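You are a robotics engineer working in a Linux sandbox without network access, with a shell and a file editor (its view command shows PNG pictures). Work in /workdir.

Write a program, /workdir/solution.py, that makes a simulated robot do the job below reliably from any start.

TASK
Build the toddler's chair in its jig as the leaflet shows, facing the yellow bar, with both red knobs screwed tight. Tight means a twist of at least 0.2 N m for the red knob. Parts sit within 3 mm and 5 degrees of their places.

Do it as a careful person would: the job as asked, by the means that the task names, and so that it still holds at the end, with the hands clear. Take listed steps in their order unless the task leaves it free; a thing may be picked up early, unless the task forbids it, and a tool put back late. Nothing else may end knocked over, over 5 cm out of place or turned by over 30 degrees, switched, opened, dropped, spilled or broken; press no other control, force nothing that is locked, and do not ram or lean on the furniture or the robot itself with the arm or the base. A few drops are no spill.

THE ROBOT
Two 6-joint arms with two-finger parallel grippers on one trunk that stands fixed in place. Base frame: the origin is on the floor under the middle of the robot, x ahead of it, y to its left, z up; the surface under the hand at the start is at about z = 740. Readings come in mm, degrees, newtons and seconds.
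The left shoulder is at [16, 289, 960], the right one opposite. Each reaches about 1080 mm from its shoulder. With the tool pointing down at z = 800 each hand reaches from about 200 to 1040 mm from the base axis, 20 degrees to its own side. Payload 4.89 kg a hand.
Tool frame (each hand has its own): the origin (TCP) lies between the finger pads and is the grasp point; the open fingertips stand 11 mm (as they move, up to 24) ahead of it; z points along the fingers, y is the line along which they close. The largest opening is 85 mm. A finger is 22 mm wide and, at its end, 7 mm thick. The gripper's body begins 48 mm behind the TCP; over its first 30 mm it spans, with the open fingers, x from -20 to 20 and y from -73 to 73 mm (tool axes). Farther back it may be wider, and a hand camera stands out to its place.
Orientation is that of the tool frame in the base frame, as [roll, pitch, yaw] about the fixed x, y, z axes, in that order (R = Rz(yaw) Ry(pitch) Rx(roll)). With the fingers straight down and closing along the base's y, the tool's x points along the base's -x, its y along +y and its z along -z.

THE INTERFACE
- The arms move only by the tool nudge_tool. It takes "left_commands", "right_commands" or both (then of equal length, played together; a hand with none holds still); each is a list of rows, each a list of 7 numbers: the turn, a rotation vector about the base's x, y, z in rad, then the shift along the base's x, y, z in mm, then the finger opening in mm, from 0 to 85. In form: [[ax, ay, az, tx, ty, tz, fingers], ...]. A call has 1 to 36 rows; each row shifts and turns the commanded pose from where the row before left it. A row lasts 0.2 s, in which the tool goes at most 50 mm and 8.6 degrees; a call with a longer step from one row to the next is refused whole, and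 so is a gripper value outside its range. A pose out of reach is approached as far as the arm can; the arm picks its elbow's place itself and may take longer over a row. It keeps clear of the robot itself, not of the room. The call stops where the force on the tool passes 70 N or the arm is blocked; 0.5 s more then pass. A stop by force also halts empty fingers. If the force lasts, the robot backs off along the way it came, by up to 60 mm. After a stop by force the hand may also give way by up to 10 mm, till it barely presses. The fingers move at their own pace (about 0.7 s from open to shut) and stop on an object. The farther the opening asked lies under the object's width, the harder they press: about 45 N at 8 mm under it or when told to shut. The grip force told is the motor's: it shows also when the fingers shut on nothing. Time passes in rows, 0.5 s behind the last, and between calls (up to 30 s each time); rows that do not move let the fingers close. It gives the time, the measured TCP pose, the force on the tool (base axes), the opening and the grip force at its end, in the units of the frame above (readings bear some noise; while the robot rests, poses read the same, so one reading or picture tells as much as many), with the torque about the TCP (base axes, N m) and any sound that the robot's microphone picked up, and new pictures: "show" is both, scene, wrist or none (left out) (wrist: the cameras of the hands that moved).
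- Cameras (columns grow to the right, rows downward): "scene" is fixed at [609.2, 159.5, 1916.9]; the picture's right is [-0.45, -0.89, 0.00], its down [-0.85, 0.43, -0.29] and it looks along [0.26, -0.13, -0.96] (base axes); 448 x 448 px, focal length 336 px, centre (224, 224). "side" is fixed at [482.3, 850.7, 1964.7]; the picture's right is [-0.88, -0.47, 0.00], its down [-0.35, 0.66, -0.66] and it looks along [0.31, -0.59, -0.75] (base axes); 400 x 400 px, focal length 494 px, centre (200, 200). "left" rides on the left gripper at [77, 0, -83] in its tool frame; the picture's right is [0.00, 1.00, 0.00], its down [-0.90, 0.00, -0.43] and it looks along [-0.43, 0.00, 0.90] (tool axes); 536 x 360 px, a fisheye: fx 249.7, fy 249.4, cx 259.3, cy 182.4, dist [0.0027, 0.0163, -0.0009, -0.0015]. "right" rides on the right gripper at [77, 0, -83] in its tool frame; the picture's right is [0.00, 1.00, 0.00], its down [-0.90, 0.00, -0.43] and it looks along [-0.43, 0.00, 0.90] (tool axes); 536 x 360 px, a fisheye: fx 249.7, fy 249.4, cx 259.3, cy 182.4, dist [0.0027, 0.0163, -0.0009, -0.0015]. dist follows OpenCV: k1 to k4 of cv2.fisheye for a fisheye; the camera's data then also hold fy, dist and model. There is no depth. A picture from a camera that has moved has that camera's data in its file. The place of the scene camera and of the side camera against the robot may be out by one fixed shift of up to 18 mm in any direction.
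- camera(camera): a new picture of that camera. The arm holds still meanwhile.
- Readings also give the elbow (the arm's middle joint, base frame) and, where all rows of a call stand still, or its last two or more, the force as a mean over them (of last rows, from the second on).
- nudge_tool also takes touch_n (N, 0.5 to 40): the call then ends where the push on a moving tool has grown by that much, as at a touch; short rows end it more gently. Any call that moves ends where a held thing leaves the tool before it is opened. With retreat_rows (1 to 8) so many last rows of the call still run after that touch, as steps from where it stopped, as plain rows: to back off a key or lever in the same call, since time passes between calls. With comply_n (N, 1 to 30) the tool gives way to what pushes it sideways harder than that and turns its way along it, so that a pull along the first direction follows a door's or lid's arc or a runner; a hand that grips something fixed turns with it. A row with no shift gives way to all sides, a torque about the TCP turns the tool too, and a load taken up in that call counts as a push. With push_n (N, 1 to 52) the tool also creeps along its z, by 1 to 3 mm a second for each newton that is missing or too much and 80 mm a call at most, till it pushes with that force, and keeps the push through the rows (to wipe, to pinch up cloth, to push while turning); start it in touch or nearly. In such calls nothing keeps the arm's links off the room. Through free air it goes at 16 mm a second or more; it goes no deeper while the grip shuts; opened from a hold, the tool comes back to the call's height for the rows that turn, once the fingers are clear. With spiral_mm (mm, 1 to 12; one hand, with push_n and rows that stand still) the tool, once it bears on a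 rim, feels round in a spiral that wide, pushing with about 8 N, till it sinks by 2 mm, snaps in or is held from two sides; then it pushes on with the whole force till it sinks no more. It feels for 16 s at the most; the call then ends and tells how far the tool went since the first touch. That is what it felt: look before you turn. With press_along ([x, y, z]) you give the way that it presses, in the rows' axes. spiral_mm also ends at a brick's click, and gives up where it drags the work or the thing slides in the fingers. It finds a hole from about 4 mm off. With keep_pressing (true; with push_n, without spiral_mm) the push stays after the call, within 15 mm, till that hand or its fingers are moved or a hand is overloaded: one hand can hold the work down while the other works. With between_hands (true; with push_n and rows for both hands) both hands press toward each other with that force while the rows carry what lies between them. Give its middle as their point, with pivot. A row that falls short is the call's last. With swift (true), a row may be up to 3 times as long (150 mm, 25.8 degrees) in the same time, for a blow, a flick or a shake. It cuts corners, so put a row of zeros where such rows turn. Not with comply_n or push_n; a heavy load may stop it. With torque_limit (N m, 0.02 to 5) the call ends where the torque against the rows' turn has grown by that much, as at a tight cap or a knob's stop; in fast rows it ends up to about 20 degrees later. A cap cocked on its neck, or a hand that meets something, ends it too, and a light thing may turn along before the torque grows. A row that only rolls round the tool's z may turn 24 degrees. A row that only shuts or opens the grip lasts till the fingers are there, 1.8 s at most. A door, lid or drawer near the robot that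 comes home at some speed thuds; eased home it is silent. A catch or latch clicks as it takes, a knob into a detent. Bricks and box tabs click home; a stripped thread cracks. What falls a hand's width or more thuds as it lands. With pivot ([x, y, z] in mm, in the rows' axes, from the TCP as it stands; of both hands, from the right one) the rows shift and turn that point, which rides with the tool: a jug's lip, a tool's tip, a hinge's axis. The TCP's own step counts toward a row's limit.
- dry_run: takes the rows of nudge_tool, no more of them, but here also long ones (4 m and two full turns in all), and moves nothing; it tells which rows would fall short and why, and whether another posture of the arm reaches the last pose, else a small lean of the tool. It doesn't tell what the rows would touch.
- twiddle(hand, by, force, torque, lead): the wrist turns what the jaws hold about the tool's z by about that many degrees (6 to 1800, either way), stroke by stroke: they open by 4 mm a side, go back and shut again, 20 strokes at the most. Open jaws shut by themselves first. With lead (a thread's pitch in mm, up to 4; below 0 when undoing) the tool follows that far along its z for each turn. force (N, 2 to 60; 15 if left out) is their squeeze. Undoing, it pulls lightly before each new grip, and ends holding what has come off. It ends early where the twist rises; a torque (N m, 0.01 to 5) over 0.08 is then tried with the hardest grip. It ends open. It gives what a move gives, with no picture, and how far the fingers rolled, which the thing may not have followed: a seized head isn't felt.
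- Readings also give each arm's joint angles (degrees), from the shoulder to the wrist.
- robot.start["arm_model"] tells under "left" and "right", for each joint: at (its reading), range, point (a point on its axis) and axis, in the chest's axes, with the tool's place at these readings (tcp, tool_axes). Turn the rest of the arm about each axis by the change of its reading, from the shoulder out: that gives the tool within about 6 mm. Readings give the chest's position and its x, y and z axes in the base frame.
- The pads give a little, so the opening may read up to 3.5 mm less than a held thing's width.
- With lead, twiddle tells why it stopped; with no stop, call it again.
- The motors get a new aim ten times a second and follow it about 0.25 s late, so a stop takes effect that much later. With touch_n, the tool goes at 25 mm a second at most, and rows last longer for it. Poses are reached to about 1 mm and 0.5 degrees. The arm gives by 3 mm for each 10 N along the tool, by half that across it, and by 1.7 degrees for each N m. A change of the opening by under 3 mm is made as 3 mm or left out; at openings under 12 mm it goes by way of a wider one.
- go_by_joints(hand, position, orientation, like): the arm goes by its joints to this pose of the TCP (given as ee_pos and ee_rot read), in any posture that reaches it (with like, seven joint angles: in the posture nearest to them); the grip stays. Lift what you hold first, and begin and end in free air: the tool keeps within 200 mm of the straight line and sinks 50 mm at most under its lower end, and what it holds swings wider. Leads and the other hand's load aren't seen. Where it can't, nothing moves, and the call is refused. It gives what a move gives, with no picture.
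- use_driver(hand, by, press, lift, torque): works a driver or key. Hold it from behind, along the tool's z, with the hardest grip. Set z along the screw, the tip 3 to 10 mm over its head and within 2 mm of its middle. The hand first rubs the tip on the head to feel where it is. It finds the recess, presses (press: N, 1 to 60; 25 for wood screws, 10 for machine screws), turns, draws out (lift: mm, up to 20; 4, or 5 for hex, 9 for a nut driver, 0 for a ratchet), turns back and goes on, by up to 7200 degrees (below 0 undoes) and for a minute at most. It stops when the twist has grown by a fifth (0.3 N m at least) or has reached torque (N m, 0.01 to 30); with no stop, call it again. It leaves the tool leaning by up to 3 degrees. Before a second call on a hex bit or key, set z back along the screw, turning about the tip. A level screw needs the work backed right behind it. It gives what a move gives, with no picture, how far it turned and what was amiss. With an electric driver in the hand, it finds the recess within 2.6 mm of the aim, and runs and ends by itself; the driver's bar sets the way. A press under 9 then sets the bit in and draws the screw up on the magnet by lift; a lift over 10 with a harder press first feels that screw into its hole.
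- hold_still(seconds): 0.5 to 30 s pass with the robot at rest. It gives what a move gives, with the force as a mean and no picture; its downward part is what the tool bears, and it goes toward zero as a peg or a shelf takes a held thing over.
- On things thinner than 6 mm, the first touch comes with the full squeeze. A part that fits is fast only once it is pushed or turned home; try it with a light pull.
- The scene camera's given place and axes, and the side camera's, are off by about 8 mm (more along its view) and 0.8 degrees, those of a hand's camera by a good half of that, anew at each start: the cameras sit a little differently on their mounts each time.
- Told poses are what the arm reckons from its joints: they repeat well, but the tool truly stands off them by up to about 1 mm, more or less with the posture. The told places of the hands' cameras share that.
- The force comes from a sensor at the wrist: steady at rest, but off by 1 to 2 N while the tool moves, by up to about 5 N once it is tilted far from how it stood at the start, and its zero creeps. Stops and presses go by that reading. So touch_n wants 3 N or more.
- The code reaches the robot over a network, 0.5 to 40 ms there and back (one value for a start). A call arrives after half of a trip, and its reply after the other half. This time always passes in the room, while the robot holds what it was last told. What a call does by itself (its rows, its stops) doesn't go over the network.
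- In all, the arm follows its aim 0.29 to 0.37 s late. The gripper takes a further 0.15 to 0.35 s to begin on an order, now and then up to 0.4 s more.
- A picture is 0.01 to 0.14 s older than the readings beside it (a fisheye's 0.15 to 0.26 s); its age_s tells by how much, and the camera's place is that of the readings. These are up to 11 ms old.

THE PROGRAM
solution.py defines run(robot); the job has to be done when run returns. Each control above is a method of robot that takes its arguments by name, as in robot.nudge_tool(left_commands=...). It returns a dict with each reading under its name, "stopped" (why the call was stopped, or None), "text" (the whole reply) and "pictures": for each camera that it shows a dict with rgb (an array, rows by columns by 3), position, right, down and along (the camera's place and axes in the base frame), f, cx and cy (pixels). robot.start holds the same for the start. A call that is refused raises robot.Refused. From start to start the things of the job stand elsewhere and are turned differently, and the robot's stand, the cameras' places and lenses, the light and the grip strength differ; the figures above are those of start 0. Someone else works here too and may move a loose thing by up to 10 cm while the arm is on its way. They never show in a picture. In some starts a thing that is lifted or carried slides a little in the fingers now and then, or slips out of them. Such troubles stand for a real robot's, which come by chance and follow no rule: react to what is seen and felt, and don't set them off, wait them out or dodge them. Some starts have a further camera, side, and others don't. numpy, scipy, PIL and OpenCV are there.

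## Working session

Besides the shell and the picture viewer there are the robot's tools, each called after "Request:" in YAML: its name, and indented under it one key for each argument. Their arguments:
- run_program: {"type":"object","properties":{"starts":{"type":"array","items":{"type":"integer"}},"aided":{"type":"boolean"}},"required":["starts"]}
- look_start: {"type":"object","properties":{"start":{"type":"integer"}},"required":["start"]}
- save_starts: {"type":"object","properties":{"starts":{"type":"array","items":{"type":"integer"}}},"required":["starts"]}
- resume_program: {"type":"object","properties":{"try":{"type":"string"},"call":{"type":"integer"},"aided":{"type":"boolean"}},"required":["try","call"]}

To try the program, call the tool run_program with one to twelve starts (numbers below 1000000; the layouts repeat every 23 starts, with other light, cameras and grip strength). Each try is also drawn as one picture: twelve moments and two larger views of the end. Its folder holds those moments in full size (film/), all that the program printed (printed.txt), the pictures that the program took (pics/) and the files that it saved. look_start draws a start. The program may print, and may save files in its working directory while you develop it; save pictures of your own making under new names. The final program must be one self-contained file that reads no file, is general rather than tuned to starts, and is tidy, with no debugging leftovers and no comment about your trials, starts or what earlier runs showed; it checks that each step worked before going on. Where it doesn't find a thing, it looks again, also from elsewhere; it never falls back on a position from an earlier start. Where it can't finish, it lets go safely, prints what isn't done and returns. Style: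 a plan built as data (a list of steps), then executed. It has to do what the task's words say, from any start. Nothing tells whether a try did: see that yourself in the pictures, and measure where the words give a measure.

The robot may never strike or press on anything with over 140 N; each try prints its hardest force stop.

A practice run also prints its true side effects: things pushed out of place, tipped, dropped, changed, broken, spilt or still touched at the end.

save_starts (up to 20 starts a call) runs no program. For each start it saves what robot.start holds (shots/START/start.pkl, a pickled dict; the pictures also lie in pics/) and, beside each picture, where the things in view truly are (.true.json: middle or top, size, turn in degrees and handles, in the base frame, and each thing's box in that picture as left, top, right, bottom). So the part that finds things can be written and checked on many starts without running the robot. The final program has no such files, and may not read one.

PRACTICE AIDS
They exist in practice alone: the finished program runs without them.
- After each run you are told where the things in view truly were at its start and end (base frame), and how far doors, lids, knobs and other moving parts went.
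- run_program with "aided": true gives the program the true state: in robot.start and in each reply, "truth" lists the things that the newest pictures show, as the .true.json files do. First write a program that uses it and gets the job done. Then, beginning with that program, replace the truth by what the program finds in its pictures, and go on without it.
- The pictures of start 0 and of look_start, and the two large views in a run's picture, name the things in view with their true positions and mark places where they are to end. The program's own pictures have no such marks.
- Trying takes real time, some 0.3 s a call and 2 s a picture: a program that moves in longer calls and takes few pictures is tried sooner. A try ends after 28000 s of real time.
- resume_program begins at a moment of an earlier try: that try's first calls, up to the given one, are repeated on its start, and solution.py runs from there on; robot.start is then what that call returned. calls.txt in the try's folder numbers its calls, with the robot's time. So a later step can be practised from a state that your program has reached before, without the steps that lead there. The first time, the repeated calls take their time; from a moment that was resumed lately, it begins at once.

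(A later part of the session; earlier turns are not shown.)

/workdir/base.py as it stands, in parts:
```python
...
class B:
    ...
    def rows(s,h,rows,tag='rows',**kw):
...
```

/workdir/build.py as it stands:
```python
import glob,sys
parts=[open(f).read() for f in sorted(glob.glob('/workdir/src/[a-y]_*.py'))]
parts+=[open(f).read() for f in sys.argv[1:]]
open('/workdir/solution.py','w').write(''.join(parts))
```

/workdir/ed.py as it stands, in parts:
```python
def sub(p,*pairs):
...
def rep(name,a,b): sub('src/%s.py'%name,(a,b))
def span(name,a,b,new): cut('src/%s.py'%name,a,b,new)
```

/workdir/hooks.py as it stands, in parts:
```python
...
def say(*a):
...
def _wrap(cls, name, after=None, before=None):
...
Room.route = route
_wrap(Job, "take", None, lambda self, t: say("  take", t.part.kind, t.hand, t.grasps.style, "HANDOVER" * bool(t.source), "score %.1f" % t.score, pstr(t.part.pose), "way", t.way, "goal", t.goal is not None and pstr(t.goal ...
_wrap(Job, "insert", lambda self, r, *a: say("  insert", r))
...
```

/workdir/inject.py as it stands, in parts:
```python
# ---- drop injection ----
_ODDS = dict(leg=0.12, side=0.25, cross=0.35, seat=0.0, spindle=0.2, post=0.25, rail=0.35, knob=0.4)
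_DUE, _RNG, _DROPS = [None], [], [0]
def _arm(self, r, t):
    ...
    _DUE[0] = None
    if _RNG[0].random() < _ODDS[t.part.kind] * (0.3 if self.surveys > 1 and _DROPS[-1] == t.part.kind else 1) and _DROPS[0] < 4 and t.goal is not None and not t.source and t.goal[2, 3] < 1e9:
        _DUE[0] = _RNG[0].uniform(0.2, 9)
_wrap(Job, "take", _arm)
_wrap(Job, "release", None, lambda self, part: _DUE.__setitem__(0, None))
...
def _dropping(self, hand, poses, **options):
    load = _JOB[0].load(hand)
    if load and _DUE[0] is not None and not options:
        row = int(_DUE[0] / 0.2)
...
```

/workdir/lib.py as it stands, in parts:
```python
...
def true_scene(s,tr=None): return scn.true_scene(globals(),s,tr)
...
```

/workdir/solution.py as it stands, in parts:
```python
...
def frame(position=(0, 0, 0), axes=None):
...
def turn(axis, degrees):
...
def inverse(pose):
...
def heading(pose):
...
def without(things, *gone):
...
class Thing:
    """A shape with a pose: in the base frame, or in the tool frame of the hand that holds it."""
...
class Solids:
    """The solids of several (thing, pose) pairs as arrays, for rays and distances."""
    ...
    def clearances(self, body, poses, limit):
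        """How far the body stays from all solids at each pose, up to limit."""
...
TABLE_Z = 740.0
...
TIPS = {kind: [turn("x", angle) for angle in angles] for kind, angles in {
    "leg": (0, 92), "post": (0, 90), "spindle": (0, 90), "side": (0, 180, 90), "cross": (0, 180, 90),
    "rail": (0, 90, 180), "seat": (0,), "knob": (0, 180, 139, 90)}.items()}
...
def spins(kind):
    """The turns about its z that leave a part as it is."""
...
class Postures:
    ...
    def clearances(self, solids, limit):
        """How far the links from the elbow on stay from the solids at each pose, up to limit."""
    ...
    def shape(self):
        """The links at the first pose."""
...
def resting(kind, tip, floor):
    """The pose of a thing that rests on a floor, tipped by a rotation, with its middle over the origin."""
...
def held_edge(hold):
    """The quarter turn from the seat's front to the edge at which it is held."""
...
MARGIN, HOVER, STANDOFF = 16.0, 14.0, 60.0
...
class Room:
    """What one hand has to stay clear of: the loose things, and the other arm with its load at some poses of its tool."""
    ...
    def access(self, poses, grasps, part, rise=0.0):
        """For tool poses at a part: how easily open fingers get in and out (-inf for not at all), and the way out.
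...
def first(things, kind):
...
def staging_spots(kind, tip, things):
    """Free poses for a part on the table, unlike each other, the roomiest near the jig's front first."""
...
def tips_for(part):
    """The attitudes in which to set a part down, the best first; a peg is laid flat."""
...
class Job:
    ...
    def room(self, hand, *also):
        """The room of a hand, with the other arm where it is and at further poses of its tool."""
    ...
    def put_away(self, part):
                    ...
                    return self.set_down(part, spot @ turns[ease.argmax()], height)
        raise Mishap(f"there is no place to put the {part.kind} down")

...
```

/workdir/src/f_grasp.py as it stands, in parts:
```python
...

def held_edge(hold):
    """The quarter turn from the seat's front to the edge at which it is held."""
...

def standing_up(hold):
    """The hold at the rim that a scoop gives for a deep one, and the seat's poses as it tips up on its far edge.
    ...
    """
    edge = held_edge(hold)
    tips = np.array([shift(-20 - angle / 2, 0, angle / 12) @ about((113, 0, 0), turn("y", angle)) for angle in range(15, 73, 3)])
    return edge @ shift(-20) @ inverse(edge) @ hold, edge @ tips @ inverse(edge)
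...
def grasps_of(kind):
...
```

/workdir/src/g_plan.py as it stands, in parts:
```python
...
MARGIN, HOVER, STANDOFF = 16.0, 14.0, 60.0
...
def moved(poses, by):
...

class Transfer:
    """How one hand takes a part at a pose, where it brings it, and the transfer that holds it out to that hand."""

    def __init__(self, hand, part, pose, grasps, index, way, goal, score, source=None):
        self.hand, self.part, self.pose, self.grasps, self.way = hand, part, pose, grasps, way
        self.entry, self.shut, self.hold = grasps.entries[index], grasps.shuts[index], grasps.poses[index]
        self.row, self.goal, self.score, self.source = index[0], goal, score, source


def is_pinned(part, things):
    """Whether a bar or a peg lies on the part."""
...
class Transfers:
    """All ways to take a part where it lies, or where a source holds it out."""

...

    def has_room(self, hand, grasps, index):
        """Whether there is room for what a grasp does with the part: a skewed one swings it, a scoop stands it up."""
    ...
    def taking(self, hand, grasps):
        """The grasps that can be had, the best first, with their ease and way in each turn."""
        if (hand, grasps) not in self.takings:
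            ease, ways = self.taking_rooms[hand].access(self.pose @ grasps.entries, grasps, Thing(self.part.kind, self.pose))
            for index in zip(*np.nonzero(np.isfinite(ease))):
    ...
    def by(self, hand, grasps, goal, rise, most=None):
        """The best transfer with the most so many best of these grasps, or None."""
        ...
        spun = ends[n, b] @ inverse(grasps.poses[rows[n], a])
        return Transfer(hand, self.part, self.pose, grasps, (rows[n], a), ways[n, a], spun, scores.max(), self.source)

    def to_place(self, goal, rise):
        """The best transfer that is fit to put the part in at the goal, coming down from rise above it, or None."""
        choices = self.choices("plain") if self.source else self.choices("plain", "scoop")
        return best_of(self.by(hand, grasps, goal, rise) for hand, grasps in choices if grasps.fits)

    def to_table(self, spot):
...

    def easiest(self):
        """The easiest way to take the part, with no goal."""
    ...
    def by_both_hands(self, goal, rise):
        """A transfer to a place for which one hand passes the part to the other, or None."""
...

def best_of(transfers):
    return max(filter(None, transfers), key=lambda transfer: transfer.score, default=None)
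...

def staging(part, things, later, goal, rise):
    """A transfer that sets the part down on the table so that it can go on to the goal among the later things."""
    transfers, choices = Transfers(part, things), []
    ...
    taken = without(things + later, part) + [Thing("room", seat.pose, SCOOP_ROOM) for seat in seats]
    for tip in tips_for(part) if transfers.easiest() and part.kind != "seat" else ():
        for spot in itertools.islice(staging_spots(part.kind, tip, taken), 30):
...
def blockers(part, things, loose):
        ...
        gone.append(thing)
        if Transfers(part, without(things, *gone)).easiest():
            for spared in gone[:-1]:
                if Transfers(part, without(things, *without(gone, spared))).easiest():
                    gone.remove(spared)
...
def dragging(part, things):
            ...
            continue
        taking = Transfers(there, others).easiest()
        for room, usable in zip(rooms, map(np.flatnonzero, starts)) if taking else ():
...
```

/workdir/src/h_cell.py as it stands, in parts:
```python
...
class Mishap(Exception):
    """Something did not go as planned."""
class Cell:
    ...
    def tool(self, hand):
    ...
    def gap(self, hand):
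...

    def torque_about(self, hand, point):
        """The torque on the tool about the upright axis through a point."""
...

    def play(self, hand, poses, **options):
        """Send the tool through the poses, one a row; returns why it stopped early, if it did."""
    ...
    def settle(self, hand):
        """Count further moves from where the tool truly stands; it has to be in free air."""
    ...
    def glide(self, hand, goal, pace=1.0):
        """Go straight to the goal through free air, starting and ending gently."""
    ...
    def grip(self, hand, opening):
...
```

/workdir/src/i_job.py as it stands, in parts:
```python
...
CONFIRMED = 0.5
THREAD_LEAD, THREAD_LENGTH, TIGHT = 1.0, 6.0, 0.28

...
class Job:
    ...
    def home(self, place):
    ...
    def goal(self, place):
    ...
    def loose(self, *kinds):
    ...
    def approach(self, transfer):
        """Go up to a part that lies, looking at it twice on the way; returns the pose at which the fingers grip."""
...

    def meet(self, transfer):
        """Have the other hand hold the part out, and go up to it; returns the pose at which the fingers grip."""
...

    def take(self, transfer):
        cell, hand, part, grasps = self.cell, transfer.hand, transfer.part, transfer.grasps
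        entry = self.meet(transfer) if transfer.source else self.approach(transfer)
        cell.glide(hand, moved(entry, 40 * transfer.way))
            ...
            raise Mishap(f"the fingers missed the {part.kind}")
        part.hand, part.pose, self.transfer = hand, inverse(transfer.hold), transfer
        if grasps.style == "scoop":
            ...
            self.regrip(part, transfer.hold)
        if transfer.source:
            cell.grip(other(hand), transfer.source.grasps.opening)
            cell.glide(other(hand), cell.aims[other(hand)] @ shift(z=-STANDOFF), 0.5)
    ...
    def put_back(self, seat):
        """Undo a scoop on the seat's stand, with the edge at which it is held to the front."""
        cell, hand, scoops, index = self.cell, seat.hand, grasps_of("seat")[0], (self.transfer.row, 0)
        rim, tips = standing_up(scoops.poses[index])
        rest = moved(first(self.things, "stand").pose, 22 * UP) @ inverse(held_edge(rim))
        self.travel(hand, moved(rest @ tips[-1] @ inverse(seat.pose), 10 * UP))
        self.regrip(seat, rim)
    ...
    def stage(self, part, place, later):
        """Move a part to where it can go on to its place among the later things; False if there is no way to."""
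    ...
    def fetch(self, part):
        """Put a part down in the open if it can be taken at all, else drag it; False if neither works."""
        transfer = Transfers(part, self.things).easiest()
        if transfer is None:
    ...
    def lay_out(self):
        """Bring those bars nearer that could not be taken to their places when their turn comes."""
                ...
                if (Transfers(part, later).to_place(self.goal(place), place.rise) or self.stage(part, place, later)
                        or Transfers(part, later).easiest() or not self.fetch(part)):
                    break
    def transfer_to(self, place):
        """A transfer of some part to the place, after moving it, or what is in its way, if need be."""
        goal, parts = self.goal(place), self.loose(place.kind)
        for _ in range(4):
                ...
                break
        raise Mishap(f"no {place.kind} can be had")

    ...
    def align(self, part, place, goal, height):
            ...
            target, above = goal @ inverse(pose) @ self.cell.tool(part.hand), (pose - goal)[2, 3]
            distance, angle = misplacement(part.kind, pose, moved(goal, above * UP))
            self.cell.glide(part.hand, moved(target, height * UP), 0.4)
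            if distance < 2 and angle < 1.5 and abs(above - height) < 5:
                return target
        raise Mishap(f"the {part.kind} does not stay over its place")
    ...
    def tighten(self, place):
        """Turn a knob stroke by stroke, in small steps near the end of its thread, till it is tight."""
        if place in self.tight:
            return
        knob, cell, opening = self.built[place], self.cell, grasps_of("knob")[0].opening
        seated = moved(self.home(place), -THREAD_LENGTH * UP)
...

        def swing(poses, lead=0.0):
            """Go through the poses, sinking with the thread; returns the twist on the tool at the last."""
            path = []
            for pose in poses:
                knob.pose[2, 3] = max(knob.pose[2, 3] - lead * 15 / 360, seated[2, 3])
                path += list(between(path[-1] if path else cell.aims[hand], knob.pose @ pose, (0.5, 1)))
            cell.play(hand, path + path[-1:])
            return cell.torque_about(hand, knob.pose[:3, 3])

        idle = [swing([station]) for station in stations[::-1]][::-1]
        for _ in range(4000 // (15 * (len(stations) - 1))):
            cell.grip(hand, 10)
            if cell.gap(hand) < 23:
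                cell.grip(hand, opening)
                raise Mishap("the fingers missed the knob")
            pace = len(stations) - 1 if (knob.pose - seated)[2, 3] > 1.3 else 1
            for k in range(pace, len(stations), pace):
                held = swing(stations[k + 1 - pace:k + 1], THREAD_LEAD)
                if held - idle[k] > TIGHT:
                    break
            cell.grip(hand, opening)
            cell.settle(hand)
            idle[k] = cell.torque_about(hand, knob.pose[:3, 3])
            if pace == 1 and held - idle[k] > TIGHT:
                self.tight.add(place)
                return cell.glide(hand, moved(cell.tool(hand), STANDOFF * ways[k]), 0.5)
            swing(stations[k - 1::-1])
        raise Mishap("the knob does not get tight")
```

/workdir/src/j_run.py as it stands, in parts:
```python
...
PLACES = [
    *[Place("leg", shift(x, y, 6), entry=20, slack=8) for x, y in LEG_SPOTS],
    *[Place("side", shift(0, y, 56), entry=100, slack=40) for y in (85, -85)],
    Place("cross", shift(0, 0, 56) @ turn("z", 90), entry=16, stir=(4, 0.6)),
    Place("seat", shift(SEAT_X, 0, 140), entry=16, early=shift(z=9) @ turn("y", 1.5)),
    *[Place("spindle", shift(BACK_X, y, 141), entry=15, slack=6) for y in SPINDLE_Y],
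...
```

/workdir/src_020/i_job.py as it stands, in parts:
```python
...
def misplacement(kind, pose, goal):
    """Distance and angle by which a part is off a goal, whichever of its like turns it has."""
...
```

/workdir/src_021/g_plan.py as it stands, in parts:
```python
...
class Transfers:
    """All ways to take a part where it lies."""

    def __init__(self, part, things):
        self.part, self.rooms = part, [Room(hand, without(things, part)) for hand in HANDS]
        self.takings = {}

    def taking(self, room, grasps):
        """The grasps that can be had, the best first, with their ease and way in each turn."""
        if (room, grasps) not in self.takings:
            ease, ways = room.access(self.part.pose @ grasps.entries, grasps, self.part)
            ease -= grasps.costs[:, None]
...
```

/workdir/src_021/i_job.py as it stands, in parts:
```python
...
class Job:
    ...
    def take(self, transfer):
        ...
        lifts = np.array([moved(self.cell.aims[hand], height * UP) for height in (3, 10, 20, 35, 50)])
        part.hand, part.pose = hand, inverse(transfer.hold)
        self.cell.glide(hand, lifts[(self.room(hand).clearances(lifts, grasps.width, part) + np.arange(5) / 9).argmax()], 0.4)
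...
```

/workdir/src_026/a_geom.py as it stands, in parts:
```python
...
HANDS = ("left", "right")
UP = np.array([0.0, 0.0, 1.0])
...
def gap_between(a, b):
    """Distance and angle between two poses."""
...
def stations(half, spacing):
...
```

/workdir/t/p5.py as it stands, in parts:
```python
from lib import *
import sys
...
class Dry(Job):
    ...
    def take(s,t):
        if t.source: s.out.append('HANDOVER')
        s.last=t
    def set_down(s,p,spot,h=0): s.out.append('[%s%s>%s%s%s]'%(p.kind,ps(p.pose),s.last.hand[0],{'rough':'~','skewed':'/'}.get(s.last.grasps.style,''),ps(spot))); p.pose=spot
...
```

```bash
cd /workdir && cp -r src src_030 && cat > t/ed5.py <<'E'
from ed import *
span('h_cell','    def torque_about(','    def play(','''    def twist_about(self, hand, point, readings=1):
        """The torque on the tool about the upright axis through a point, as the mean of so many readings."""
        replies = [self.reply, *(self.robot.hold_still(seconds=0.5) for _ in range(readings - 1))]
        force, torque = (np.mean([reply[hand + name] for reply in replies], 0) for name in ("_contact_force", "_ft_torque"))
        return torque[2] + np.cross(self.tool(hand)[:3, 3] - point, force)[2] / 1000

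''')
s=open('src/i_job.py').read()
i=s.index('        def swing(poses, lead=0.0):')
s=s[:i]+'''        def swing(poses, lead=0.0):
            """Go through the poses, sinking with the thread; returns the twist on the tool at the last."""
            path = []
            for pose in poses:
                knob.pose[2, 3] = max(knob.pose[2, 3] - lead * 15 / 360, seated[2, 3])
                path += list(between(path[-1] if path else cell.aims[hand], knob.pose @ pose, (0.5, 1)))
            cell.play(hand, path + path[-1:])
            return cell.twist_about(hand, knob.pose[:3, 3])

        idle, margin = [swing([station]) for station in stations[::-1]][::-1], 0.08
        for _ in range(4000 // (15 * (len(stations) - 1))):
            cell.grip(hand, 10)
            if cell.gap(hand) < 23:
                cell.grip(hand, opening)
                raise Mishap("the fingers missed the knob")
            pace = len(stations) - 1 if (knob.pose - seated)[2, 3] > 1.3 else 1
            for k in range(pace, len(stations), pace):
                if swing(stations[k + 1 - pace:k + 1], THREAD_LEAD) - idle[k] > TIGHT + margin:
                    break
            readings = 5 if pace == 1 else 1
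            held = cell.twist_about(hand, knob.pose[:3, 3], readings)
            cell.grip(hand, opening)
            cell.settle(hand)
            idle[k] = cell.twist_about(hand, knob.pose[:3, 3], readings)
            if pace == 1 and held - idle[k] > TIGHT + margin:
                self.tight.add(place)
                return cell.glide(hand, moved(cell.tool(hand), STANDOFF * ways[k]), 0.5)
            swing(stations[k - 1::-1])
            if knob.pose[2, 3] == seated[2, 3]:
                margin = max(margin - 0.015, 0.02)
        raise Mishap("the knob does not get tight")
'''
s=s.replace('"""Turn a knob stroke by stroke, in small steps near the end of its thread, till it is tight."""','''"""Turn a knob stroke by stroke, in small steps near the end of its thread, till it is tight.

        The twist has to pass the mark by a margin, which shrinks where the fingers keep slipping round the knob.
        """''')
s=s.replace('1.0, 6.0, 0.28','1.0, 6.0, 0.2')
s=s.replace('''            distance, angle = misplacement(part.kind, pose, moved(goal, above * UP))
''','''            distance, angle = misplacement(part.kind, pose, moved(goal, above * UP))
            if distance > 40:
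                raise Mishap(f"the {part.kind} sits far off in the fingers")
''')
open('src/i_job.py','w').write(s)
E
cat ed.py; ./py t/ed5.py; cat >> hooks.py <<'E'
def _twist(self, r, hand, point, readings=1):
    _N[0] += readings - 1
    if readings > 1: say("  TWIST %.3f" % r)
_wrap(Cell, "twist_about", _twist)
E
python build.py hooks.py && python -c "import solution"; rm -f log.txt
```

```text
def sub(p,*pairs):
    p='/workdir/'+p; s=open(p).read()
    for a,b in pairs:
        assert s.count(a)==1,(p,a,s.count(a))
        s=s.replace(a,b)
    open(p,'w').write(s)
def cut(p,a,b,new):
    p='/workdir/'+p; s=open(p).read(); i=s.index(a); j=s.index(b,i) if b else len(s); open(p,'w').write(s[:i]+new+s[j:])
def rep(name,a,b): sub('src/%s.py'%name,(a,b))
def span(name,a,b,new): cut('src/%s.py'%name,a,b,new)
```

```bash
cd /workdir && cat > t/ed6.py <<'E'
from ed import *
rep('i_job','''            pace = len(stations) - 1 if (knob.pose - seated)[2, 3] > 1.3 else 1
            for k in range(pace, len(stations), pace):
                if swing(stations[k + 1 - pace:k + 1], THREAD_LEAD) - idle[k] > TIGHT + margin:
                    break
''','''            pace, peak = len(stations) - 1 if (knob.pose - seated)[2, 3] > 1.3 else 1, 0.0
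            for k in range(pace, len(stations), pace):
                peak = max(peak, swing(stations[k + 1 - pace:k + 1], THREAD_LEAD) - idle[k])
                if peak > TIGHT + margin:
                    break
''')
rep('i_job','''            if knob.pose[2, 3] == seated[2, 3]:
                margin = max(margin - 0.015, 0.02)
''','''            if peak > TIGHT:
                margin = max(margin - 0.01, 0.02)
''')
E
./py t/ed6.py; cat > hand.py <<'E'


# ---- forced handover ----
_FORCED = []
_transfer_to = Job.transfer_to
def _forcing(self, place):
    if not _FORCED:
        rng = np.random.default_rng(int(np.asarray(self.cell.robot.start["pictures"]["right"]["rgb"], np.int64).sum()))
        _FORCED.extend(["x", *rng.choice(list(KIT), 3, replace=False)])
    if place.kind in _FORCED:
        _FORCED.remove(place.kind)
        transfer = Transfers(self.loose(place.kind)[0], self.things).by_both_hands(self.goal(place), place.rise)
        say("FORCED", place.kind, transfer is not None)
        if transfer: return transfer
    return _transfer_to(self, place)
Job.transfer_to = _forcing
E
cat > t/h1.py <<'E'
from lib import *
from p5 import Dry
j=Dry(true_scene(int(sys.argv[1]))); j.lay_out(); seen=set()
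for place in PLACES:
    if place.kind not in seen:
        seen.add(place.kind); t=time.time()
        r=Transfers(j.loose(place.kind)[0],j.things).by_both_hands(j.goal(place),place.rise)
        print(place.kind, r and (r.source.hand,r.source.grasps.style,round(r.score,1),r.pose[:3,3].round()), round(time.time()-t),flush=True)
    b=j.transfer_to(place); b.part.pose=j.home(place); j.built[place]=b.part
E
python build.py hooks.py; sed -i 's/^from lib import \*/from lib import *\nimport sys/' t/h1.py; PYTHONPATH=$PYTHONPATH:/workdir/t timeout 560 ./py t/h1.py 3
```

```text
leg ('right', 'plain', np.float64(6.8), array([ 724.,  217., 1059.])) 276
side ('right', 'plain', np.float64(5.0), array([ 725.,   57., 1041.])) 34
cross ('left', 'plain', np.float64(5.6), array([ 677., -169.,  980.])) 77
seat ('left', 'scoop', np.float64(6.2), array([ 726.,  -90., 1059.])) 7
```

```bash
cd /workdir && cat > t/h2.py <<'E'
from lib import *
import sys
from p5 import Dry
import solution
def bb(self,goal,rise): j.out.append('NEEDS-HANDOVER'); return None
Transfers.by_both_hands=bb
kind=sys.argv[1]; rng=np.random.default_rng(int(sys.argv[2]))
def put_away(s,p):
    s.out.append('PUTAWAY')
    if p.kind=='seat': p.pose=moved(first(s.things,'stand').pose,22*UP)@inverse(held_edge(s.last.hold)); return
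    hand,turns=s.last.hand,spins(p.kind); room=Room(hand,without(s.things,p))
    for height,tip in itertools.product((0,7,14,21,35),tips_for(p)):
        for spot in itertools.islice(staging_spots(p.kind,tip,s.things),30):
            raised=Thing(p.kind,moved(spot,height*UP))
            ease=room.access(raised.pose@turns@s.last.hold,s.last.grasps,raised,2*HOVER)[0]
            if np.isfinite(ease).any(): p.pose=spot@turns[ease.argmax()]; return
    raise Mishap('no place')
Dry.put_away=put_away
for n in range(int(sys.argv[3])):
    j=Dry(true_scene(int(rng.integers(20)))); t=time.time()
    for place in PLACES:
        if place.kind==kind: break
        p=j.loose(place.kind)[0]; p.pose=j.home(place); j.built[place]=p
    for p in j.loose(kind)[1:]: j.things.remove(p)
    part=j.loose(kind)[0]; jy=first(j.things,'jig').pose[1,3]
    if kind=='seat' and j.loose('rail'): j.things.remove(j.loose('rail')[0])
    sol=Solids([(x,x.pose) for x in j.things if x is not part and x.kind!='table'])
    for _ in range(3000):
        k=rng.integers(len(TIPS[kind])); floor=TABLE_Z
        xy=rng.uniform((600,jy-450),(1020,jy+450))
        if kind=='seat':
            if rng.random()<.5: floor+=22; xy=rng.uniform((730,jy+240),(850,jy+340))
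            else: xy=rng.uniform((620,jy+130),(1000,jy+520))
        P=frame((*xy,0))@turn('z',rng.uniform(0,360) if kind!='seat' else rng.normal(0,25))@resting(kind,TIPS[kind][k],floor)
        if sol.clearances(part.shape.body,moved(P,1.5*UP)[None],5)[0]>0.5: break
    part.pose=P
    try: b=j.transfer_to(place); r='ok '+b.hand
    except Mishap as m: r='FAIL'
    print(kind,k,(P[:3,3]-(0,jy,0)).round(),round(heading(P)),r,j.out,round(time.time()-t),flush=True)
E
export PYTHONPATH=$PYTHONPATH:/workdir/t; (timeout 560 ./py t/h2.py knob 1 30 > v/h2k.txt 2>&1 &); timeout 560 ./py t/h2.py seat 1 30 > v/h2s.txt 2>&1; sleep 3; cat v/h2k.txt v/h2s.txt | cut -c1-190
```

```text
knob 2 [1002. -312.  764.] -18 ok right [] 1
knob 2 [614. 220. 764.] -166 ok left [] 2
knob 1 [656. -87. 765.] 73 ok left [] 3
knob 0 [1004.  202.  740.] -165 ok left [] 0
knob 3 [669. 410. 754.] -174 ok left [] 1
knob 0 [ 985. -414.  740.] -170 ok right [] 0
knob 1 [626. 127. 765.] -53 ok left [] 3
knob 2 [710. 298. 764.] -177 ok left [] 1
seat 0 [820. 294. 762.] -18 ok left ['NEEDS-HANDOVER', 'PUTAWAY'] 0
seat 0 [746. 280. 762.] -20 ok left [] 0
seat 0 [848. 336. 762.] -47 ok left ['NEEDS-HANDOVER', 'PUTAWAY'] 0
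seat 0 [846. 292. 762.] 53 FAIL ['NEEDS-HANDOVER', "[DRAG seat(846,341,52) ('l', array([ 35., 197.,   0.]))]", 'NEEDS-HANDOVER', 'PUTAWAY', 'NEEDS-HANDOVER', 'PUTAWAY', 'NEEDS-HANDOVER', 'PU
seat 0 [756. 304. 762.] 19 ok left [] 0
seat 0 [837. 282. 762.] 19 ok left [] 0
seat 0 [806. 278. 762.] -36 ok left ['NEEDS-HANDOVER', 'PUTAWAY'] 0
seat 0 [754. 268. 762.] -21 ok left [] 0
seat 0 [765. 325. 762.] -23 ok left [] 0
seat 0 [768. 510. 740.] 0 FAIL ['NEEDS-HANDOVER', 'PUTAWAY', 'NEEDS-HANDOVER', 'PUTAWAY', 'NEEDS-HANDOVER', 'PUTAWAY', 'NEEDS-HANDOVER', 'PUTAWAY'] 1
seat 0 [766. 340. 762.] 1 ok left [] 0
seat 0 [844. 255. 762.] 1 ok left [] 0
seat 0 [744. 276. 762.] -18 ok left [] 0
seat 0 [782. 309. 762.] -8 ok left [] 0
seat 0 [780. 286. 762.] 2 ok left [] 0
seat 0 [776. 274. 762.] -23 ok left [] 0
seat 0 [744. 287. 762.] 22 ok left [] 0
seat 0 [827. 319. 762.] -7 ok left ['NEEDS-HANDOVER', 'PUTAWAY'] 0
seat 0 [738. 336. 762.] -6 ok right [] 0
seat 0 [781. 298. 762.] -4 ok left [] 0
seat 0 [774. 246. 762.] -2 ok left [] 0
seat 0 [763. 298. 762.] -23 ok left [] 0
seat 0 [759. 289. 762.] 7 ok left [] 0
seat 0 [823. 268. 762.] 15 ok left [] 0
seat 0 [775. 302. 762.] 21 ok left [] 0
seat 0 [829. 321. 762.] 14 ok left [] 0
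seat 0 [806. 278. 762.] 30 FAIL ['NEEDS-HANDOVER', 'PUTAWAY', 'NEEDS-HANDOVER', 'PUTAWAY', 'NEEDS-HANDOVER', 'PUTAWAY', 'NEEDS-HANDOVER', 'PUTAWAY'] 1
seat 0 [843. 321. 762.] 25 ok left [] 0
seat 0 [844. 336. 762.] 5 ok left ['NEEDS-HANDOVER', 'PUTAWAY'] 0
seat 0 [769. 294. 762.] -12 ok left [] 0
```

```bash
cd /workdir && python build.py hooks.py && cat > t/h3.py <<'E'
from lib import *
import sys
j=None
sc=true_scene(3)
j=Job.__new__(Job); j.things,j.built=sc,{}
for place in PLACES:
    if place.kind=='knob': break
    p=j.loose(place.kind)[0]; p.pose=j.home(place); j.built[place]=p
j.things.remove(j.loose('knob')[1]); part=j.loose('knob')[0]; jy=first(j.things,'jig').pose[1,3]
for k in (1,2,3):
  print('tip',k)
  for x in (610,700,850,950,1020):
    row=[]
    for y in (-480,-200,0,180,480):
        r=''
        for yaw in ((0,) if k==1 else (0,90,180,270)):
            part.pose=frame((x,y+jy,0))@turn('z',yaw)@resting('knob',TIPS['knob'][k],TABLE_Z)
            sol=Solids([(t,t.pose) for t in j.things if t is not part and t.kind!='table'])
            if sol.clearances(part.shape.body,moved(part.pose,1.5*UP)[None],5)[0]<0.5: r+='#'; continue
            T=Transfers(part,j.things); b=T.to_place(j.goal(place),place.rise)
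            r+=b.hand[0] if b else ('e' if T.easiest() else '-')
        row.append(r)
    print(x,row,flush=True)
E
timeout 570 ./py t/h3.py
```

```text
tip 1
610 ['e', 'l', 'l', 'l', 'l']
700 ['e', 'e', '#', 'e', 'e']
850 ['e', '#', '#', 'e', 'e']
950 ['e', '#', '-', 'e', 'e']
1020 ['e', 'e', '-', 'e', 'e']
tip 2
610 ['rrll', 'rrll', 'relr', 'rllr', 'llll']
700 ['rrrr', 'rrel', '####', 'ellr', 'llll']
850 ['rere', '####', '####', 'eell', 'lell']
950 ['rere', '####', '----', 'eell', 'lell']
1020 ['rere', 'reee', '----', 'eell', 'leel']
tip 3
610 ['rrrr', 'rrrl', 'lllr', 'lllr', 'llll']
700 ['rrrr', 'rrrl', '####', 'lllr', 'llll']
850 ['rere', '####', '####', 'llll', 'llll']
950 ['rerr', '####', '----', 'llll', 'llll']
1020 ['rerr', 'eeer', '----', 'llll', 'llll']
```

```bash
cd /workdir && cat > t/ed7.py <<'E'
from ed import *
span('g_plan','class Transfer:','def is_pinned','''class Transfer:
    """By which hand and grasp a part is taken, from which way the hand comes, and where it brings the part."""

    def __init__(self, hand, part, grasps, index, way, goal, score):
        self.hand, self.part, self.grasps, self.row, self.way = hand, part, grasps, index[0], way
        self.entry, self.shut, self.hold = grasps.entries[index], grasps.shuts[index], grasps.poses[index]
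        self.goal, self.score = goal, score


''')
span('g_plan','    """All ways to take a part where it lies, or','    def has_room','''    """All ways to take a part where it lies."""

    def __init__(self, part, things):
        self.part, self.pose, self.takings, others = part, part.pose, {}, without(things, part)
        self.rooms = {} if is_pinned(part, others) else {hand: Room(hand, others) for hand in HANDS}

    def choices(self, *styles):
        return [(hand, grasps) for grasps in grasps_of(self.part.kind) for hand in self.rooms if grasps.style in styles]

''')
rep('g_plan','self.taking_rooms[hand].access(self.pose @ grasps.entries, grasps, Thing(self.part.kind, self.pose))','self.rooms[hand].access(self.pose @ grasps.entries, grasps, self.part)')
rep('g_plan','Transfer(hand, self.part, self.pose, grasps, (rows[n], a), ways[n, a], spun, scores.max(), self.source)','Transfer(hand, self.part, grasps, (rows[n], a), ways[n, a], spun, scores.max())')
rep('g_plan','''        choices = self.choices("plain") if self.source else self.choices("plain", "scoop")
        return best_of(self.by(hand, grasps, goal, rise) for hand, grasps in choices if grasps.fits)
''','''        return best_of(self.by(hand, grasps, goal, rise) for hand, grasps in self.choices("plain", "scoop") if grasps.fits)
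''')
span('g_plan','    def easiest(self):','def best_of','''    def singly(self):
        """Each way to take the part, in its easiest turn and with no goal."""
        return [Transfer(hand, self.part, grasps, (row, ease.argmax()), ways[ease.argmax()], None, ease.max())
                for hand, grasps in self.choices("plain", "scoop", "rough", "skewed")
                for row, ease, ways in zip(*self.taking(hand, grasps))]


''')
rep('g_plan','''def staging(part, things, later, goal, rise):
''','''def stand_rests(things):
    """The seat's poses on its stand, the usual one first, each with the hands and grasps that can leave it there."""
    others = [thing for thing in things if thing.kind != "seat"]
    for quarters in (0, 1, -1, 2):
        rest = moved(first(things, "stand").pose, 22 * UP) @ turn("z", 90 * quarters)
        yield rest, {(scoop.hand, scoop.row) for scoop in Transfers(Thing("seat", rest), others).singly()}


def easiest(part, things):
    """The easiest way to take a part, or None. The seat is taken only so that it can be put better on its stand."""
    transfers = Transfers(part, things).singly()
    if part.kind != "seat" or not transfers:
        return best_of(transfers)
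    better = itertools.takewhile(lambda rest: max(gap_between(rest[0], part.pose)) > 6, stand_rests(things))
    return next(filter(None, (best_of(t for t in transfers if (t.hand, t.row) in scoops) for _, scoops in better)), None)


def staging(part, things, later, goal, rise):
''')
rep('g_plan','if transfers.easiest() and part.kind != "seat" else ()','if transfers.singly() and part.kind != "seat" else ()')
rep('g_plan','if Transfers(part, without(things, *gone)).easiest():','if easiest(part, without(things, *gone)):')
rep('g_plan','if Transfers(part, without(things, *without(gone, spared))).easiest():','if easiest(part, without(things, *without(gone, spared))):')
rep('g_plan','taking = Transfers(there, others).easiest()','taking = easiest(there, others)')
span('i_job','    def meet(self','    def take(self','')
rep('i_job','entry = self.meet(transfer) if transfer.source else self.approach(transfer)','entry = self.approach(transfer)')
rep('i_job','part.hand, part.pose, self.transfer = hand, inverse(transfer.hold), transfer','part.hand, part.pose = hand, inverse(transfer.hold)')
span('i_job','        if transfer.source:\n','        lifts =','')
rep('i_job','''        """Undo a scoop on the seat's stand, with the edge at which it is held to the front."""''','''        """Undo a scoop on the seat's stand."""''')
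rep('i_job','''        rest = moved(first(self.things, "stand").pose, 22 * UP) @ inverse(held_edge(rim))
''','''        rest = next((rest for rest, ways in stand_rests(self.things) if (hand, index[0]) in ways), None)
        if rest is None:
            raise Mishap("the seat cannot be put back")
''')
rep('i_job','transfer = Transfers(part, self.things).easiest()','transfer = easiest(part, self.things)')
rep('i_job','or Transfers(part, later).easiest() or not','or easiest(part, later) or not')
span('i_job','        goal, parts = self.goal(place), self.loose(place.kind)','        raise Mishap(f"no {place.kind} can be had")','''        parts, remedies = self.loose(place.kind), (lambda part: self.stage(part, place, self.things), self.fetch, self.clear_round)
        for _ in range(5):
            transfer = best_of(Transfers(part, self.things).to_place(self.goal(place), place.rise) for part in parts)
            if transfer:
                return transfer
            if not any(remedy(part) for remedy in remedies for part in parts):
                break
''')
span('f_grasp','def held_edge','def standing_up','')
rep('f_grasp','    edge = held_edge(hold)\n','    edge = turn("z", 90 * round(math.degrees(math.atan2(hold[1, 2], hold[0, 2])) / 90))\n')
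sub('hooks.py',(', "HANDOVER" * bool(t.source)',''))
sub('inject.py',(' and not t.source',''))
sub('t/p5.py',("        if t.source: s.out.append('HANDOVER')\n",''))
sub('t/h2.py',("p.pose=moved(first(s.things,'stand').pose,22*UP)@inverse(held_edge(s.last.hold)); return","p.pose=next(r for r,w in stand_rests(s.things) if (s.last.hand,s.last.row) in w); s.out.append('%s%d>%d'%(s.last.hand[0],s.last.row,heading(p.pose))); return"))
E
./py t/ed7.py; rm hand.py; python build.py hooks.py; grep -n "source\|easiest" src/*.py | cut -c1-120; export PYTHONPATH=$PYTHONPATH:/workdir/t; (timeout 500 ./py t/h2.py seat 2 60 > v/h2k.txt 2>&1 &); timeout 500 ./py t/h2.py seat 1 60 > v/h2s.txt 2>&1; sleep 3; cat v/h2k.txt v/h2s.txt | grep -v "\[\]" | cut -c1-190
```

```text
src/g_plan.py:217:        """Each way to take the part, in its easiest turn and with no goal."""
src/g_plan.py:264:def easiest(part, things):
src/g_plan.py:265:    """The easiest way to take a part, or None. The seat is taken only so that it can be put better on
src/g_plan.py:296:        if easiest(part, without(things, *gone)):
src/g_plan.py:298:                if easiest(part, without(things, *without(gone, spared))):
src/g_plan.py:334:        taking = easiest(there, others)
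src/i_job.py:406:        transfer = easiest(part, self.things)
src/i_job.py:428:                        or easiest(part, later) or not self.fetch(part)):
seat 0 [802. 313. 762.] -8 ok left ['PUTAWAY', 'l5>0'] 1
seat 0 [837. 301. 762.] -19 ok left ['PUTAWAY', 'l5>0'] 0
seat 0 [737. 338. 762.] -21 ok left ['PUTAWAY', 'l19>0'] 1
seat 0 [637. 474. 740.] 17 ok left ["[DRAG seat(636,524,17) ('l', array([-30.,   0.,   0.]))]", 'PUTAWAY', 'l23>0'] 3
seat 0 [897. 484. 740.] -7 ok left ["[DRAG seat(896,434,-7) ('l', array([-100.,  173.,    0.]))]", 'PUTAWAY', 'l23>90', 'PUTAWAY', 'l19>0'] 4
seat 0 [843. 302. 762.] 13 ok left ['PUTAWAY', 'l19>0'] 0
seat 0 [809. 294. 762.] -21 ok left ['PUTAWAY', 'l5>0'] 1
seat 0 [805. 502. 740.] 10 ok left ['PUTAWAY', 'l23>0'] 0
seat 0 [813. 287. 762.] -31 ok left ['PUTAWAY', 'l5>0'] 1
seat 0 [809. 328. 762.] -19 ok left ['PUTAWAY', 'l23>0'] 0
seat 0 [827. 277. 762.] -17 ok left ['PUTAWAY', 'l5>0'] 0
seat 0 [815. 317. 762.] -9 ok left ['PUTAWAY', 'l5>0'] 1
seat 0 [841. 300. 762.] -28 ok left ["[DRAG seat(840,300,-28) ('l', array([100., 173.,   0.]))]"] 2
seat 0 [915. 507. 740.] 29 ok left ["[DRAG seat(915,557,29) ('l', array([-17.,  98.,   0.]))]", 'PUTAWAY', 'l19>0'] 2
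seat 0 [823. 307. 762.] -32 ok left ["[DRAG seat(823,456,-32) ('l', array([100., 173.,   0.]))]", 'PUTAWAY', 'l5>0'] 2
seat 0 [820. 294. 762.] -18 ok left ['PUTAWAY', 'l5>0'] 1
seat 0 [848. 336. 762.] -47 ok left ['PUTAWAY', 'l5>0'] 1
seat 0 [846. 292. 762.] 53 ok left ["[DRAG seat(846,341,52) ('l', array([ 35., 197.,   0.]))]", 'PUTAWAY', 'l23>0'] 2
seat 0 [806. 278. 762.] -36 ok left ['PUTAWAY', 'l5>0'] 0
seat 0 [768. 510. 740.] 0 ok left ['PUTAWAY', 'l23>0'] 0
seat 0 [827. 319. 762.] -7 ok left ['PUTAWAY', 'l5>0'] 1
seat 0 [806. 278. 762.] 30 ok left ['PUTAWAY', 'l21>90', 'PUTAWAY', 'l19>0'] 1
seat 0 [844. 336. 762.] 5 ok left ['PUTAWAY', 'l4>0'] 1
seat 0 [816. 296. 762.] -14 ok left ['PUTAWAY', 'l5>0'] 1
seat 0 [916. 493. 740.] -30 FAIL ['[DRAG seat(915,542,-29) None]'] 2
seat 0 [788. 287. 762.] -21 ok left ['PUTAWAY', 'l5>0'] 1
seat 0 [636. 452. 740.] 15 ok left ["[DRAG seat(636,502,15) ('l', array([-30.,   0.,   0.]))]", 'PUTAWAY', 'l23>0'] 3
seat 0 [723. 515. 740.] -9 ok left ['PUTAWAY', 'l23>0'] 0
seat 0 [833. 283. 762.] -12 ok left ['PUTAWAY', 'l5>0'] 1
seat 0 [826. 304. 762.] -32 ok left ["[DRAG seat(826,404,-32) ('l', array([100., 173.,   0.]))]"] 2
```

```bash
cd /workdir && ./py - <<'E'
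from ed import *
sub('inject.py',('seat=0.0','seat=0.6'),('leg=0.12, side=0.25, cross=0.35','leg=0.06, side=0.1, cross=0.25'),
('''        _DUE[0] = _RNG[0].uniform(0.2, 9)
_wrap(Job, "take", _arm)''','''        _DUE[0] = _RNG[0].uniform(0.2, 20 if t.part.kind == "seat" else 8)
_wrap(Job, "take", None, lambda self, t: _arm(self, None, t))'''),
(' and t.goal[2, 3] < 1e9',''),('if load and _DUE[0] is not None and not options:','if load and _DUE[0] is not None and not options and len(poses) > 1 and self.openings[hand] == 0:'))
E
python build.py hooks.py inject.py && python -c "import solution" && rm -f log.txt
```

```text
(no output)
```

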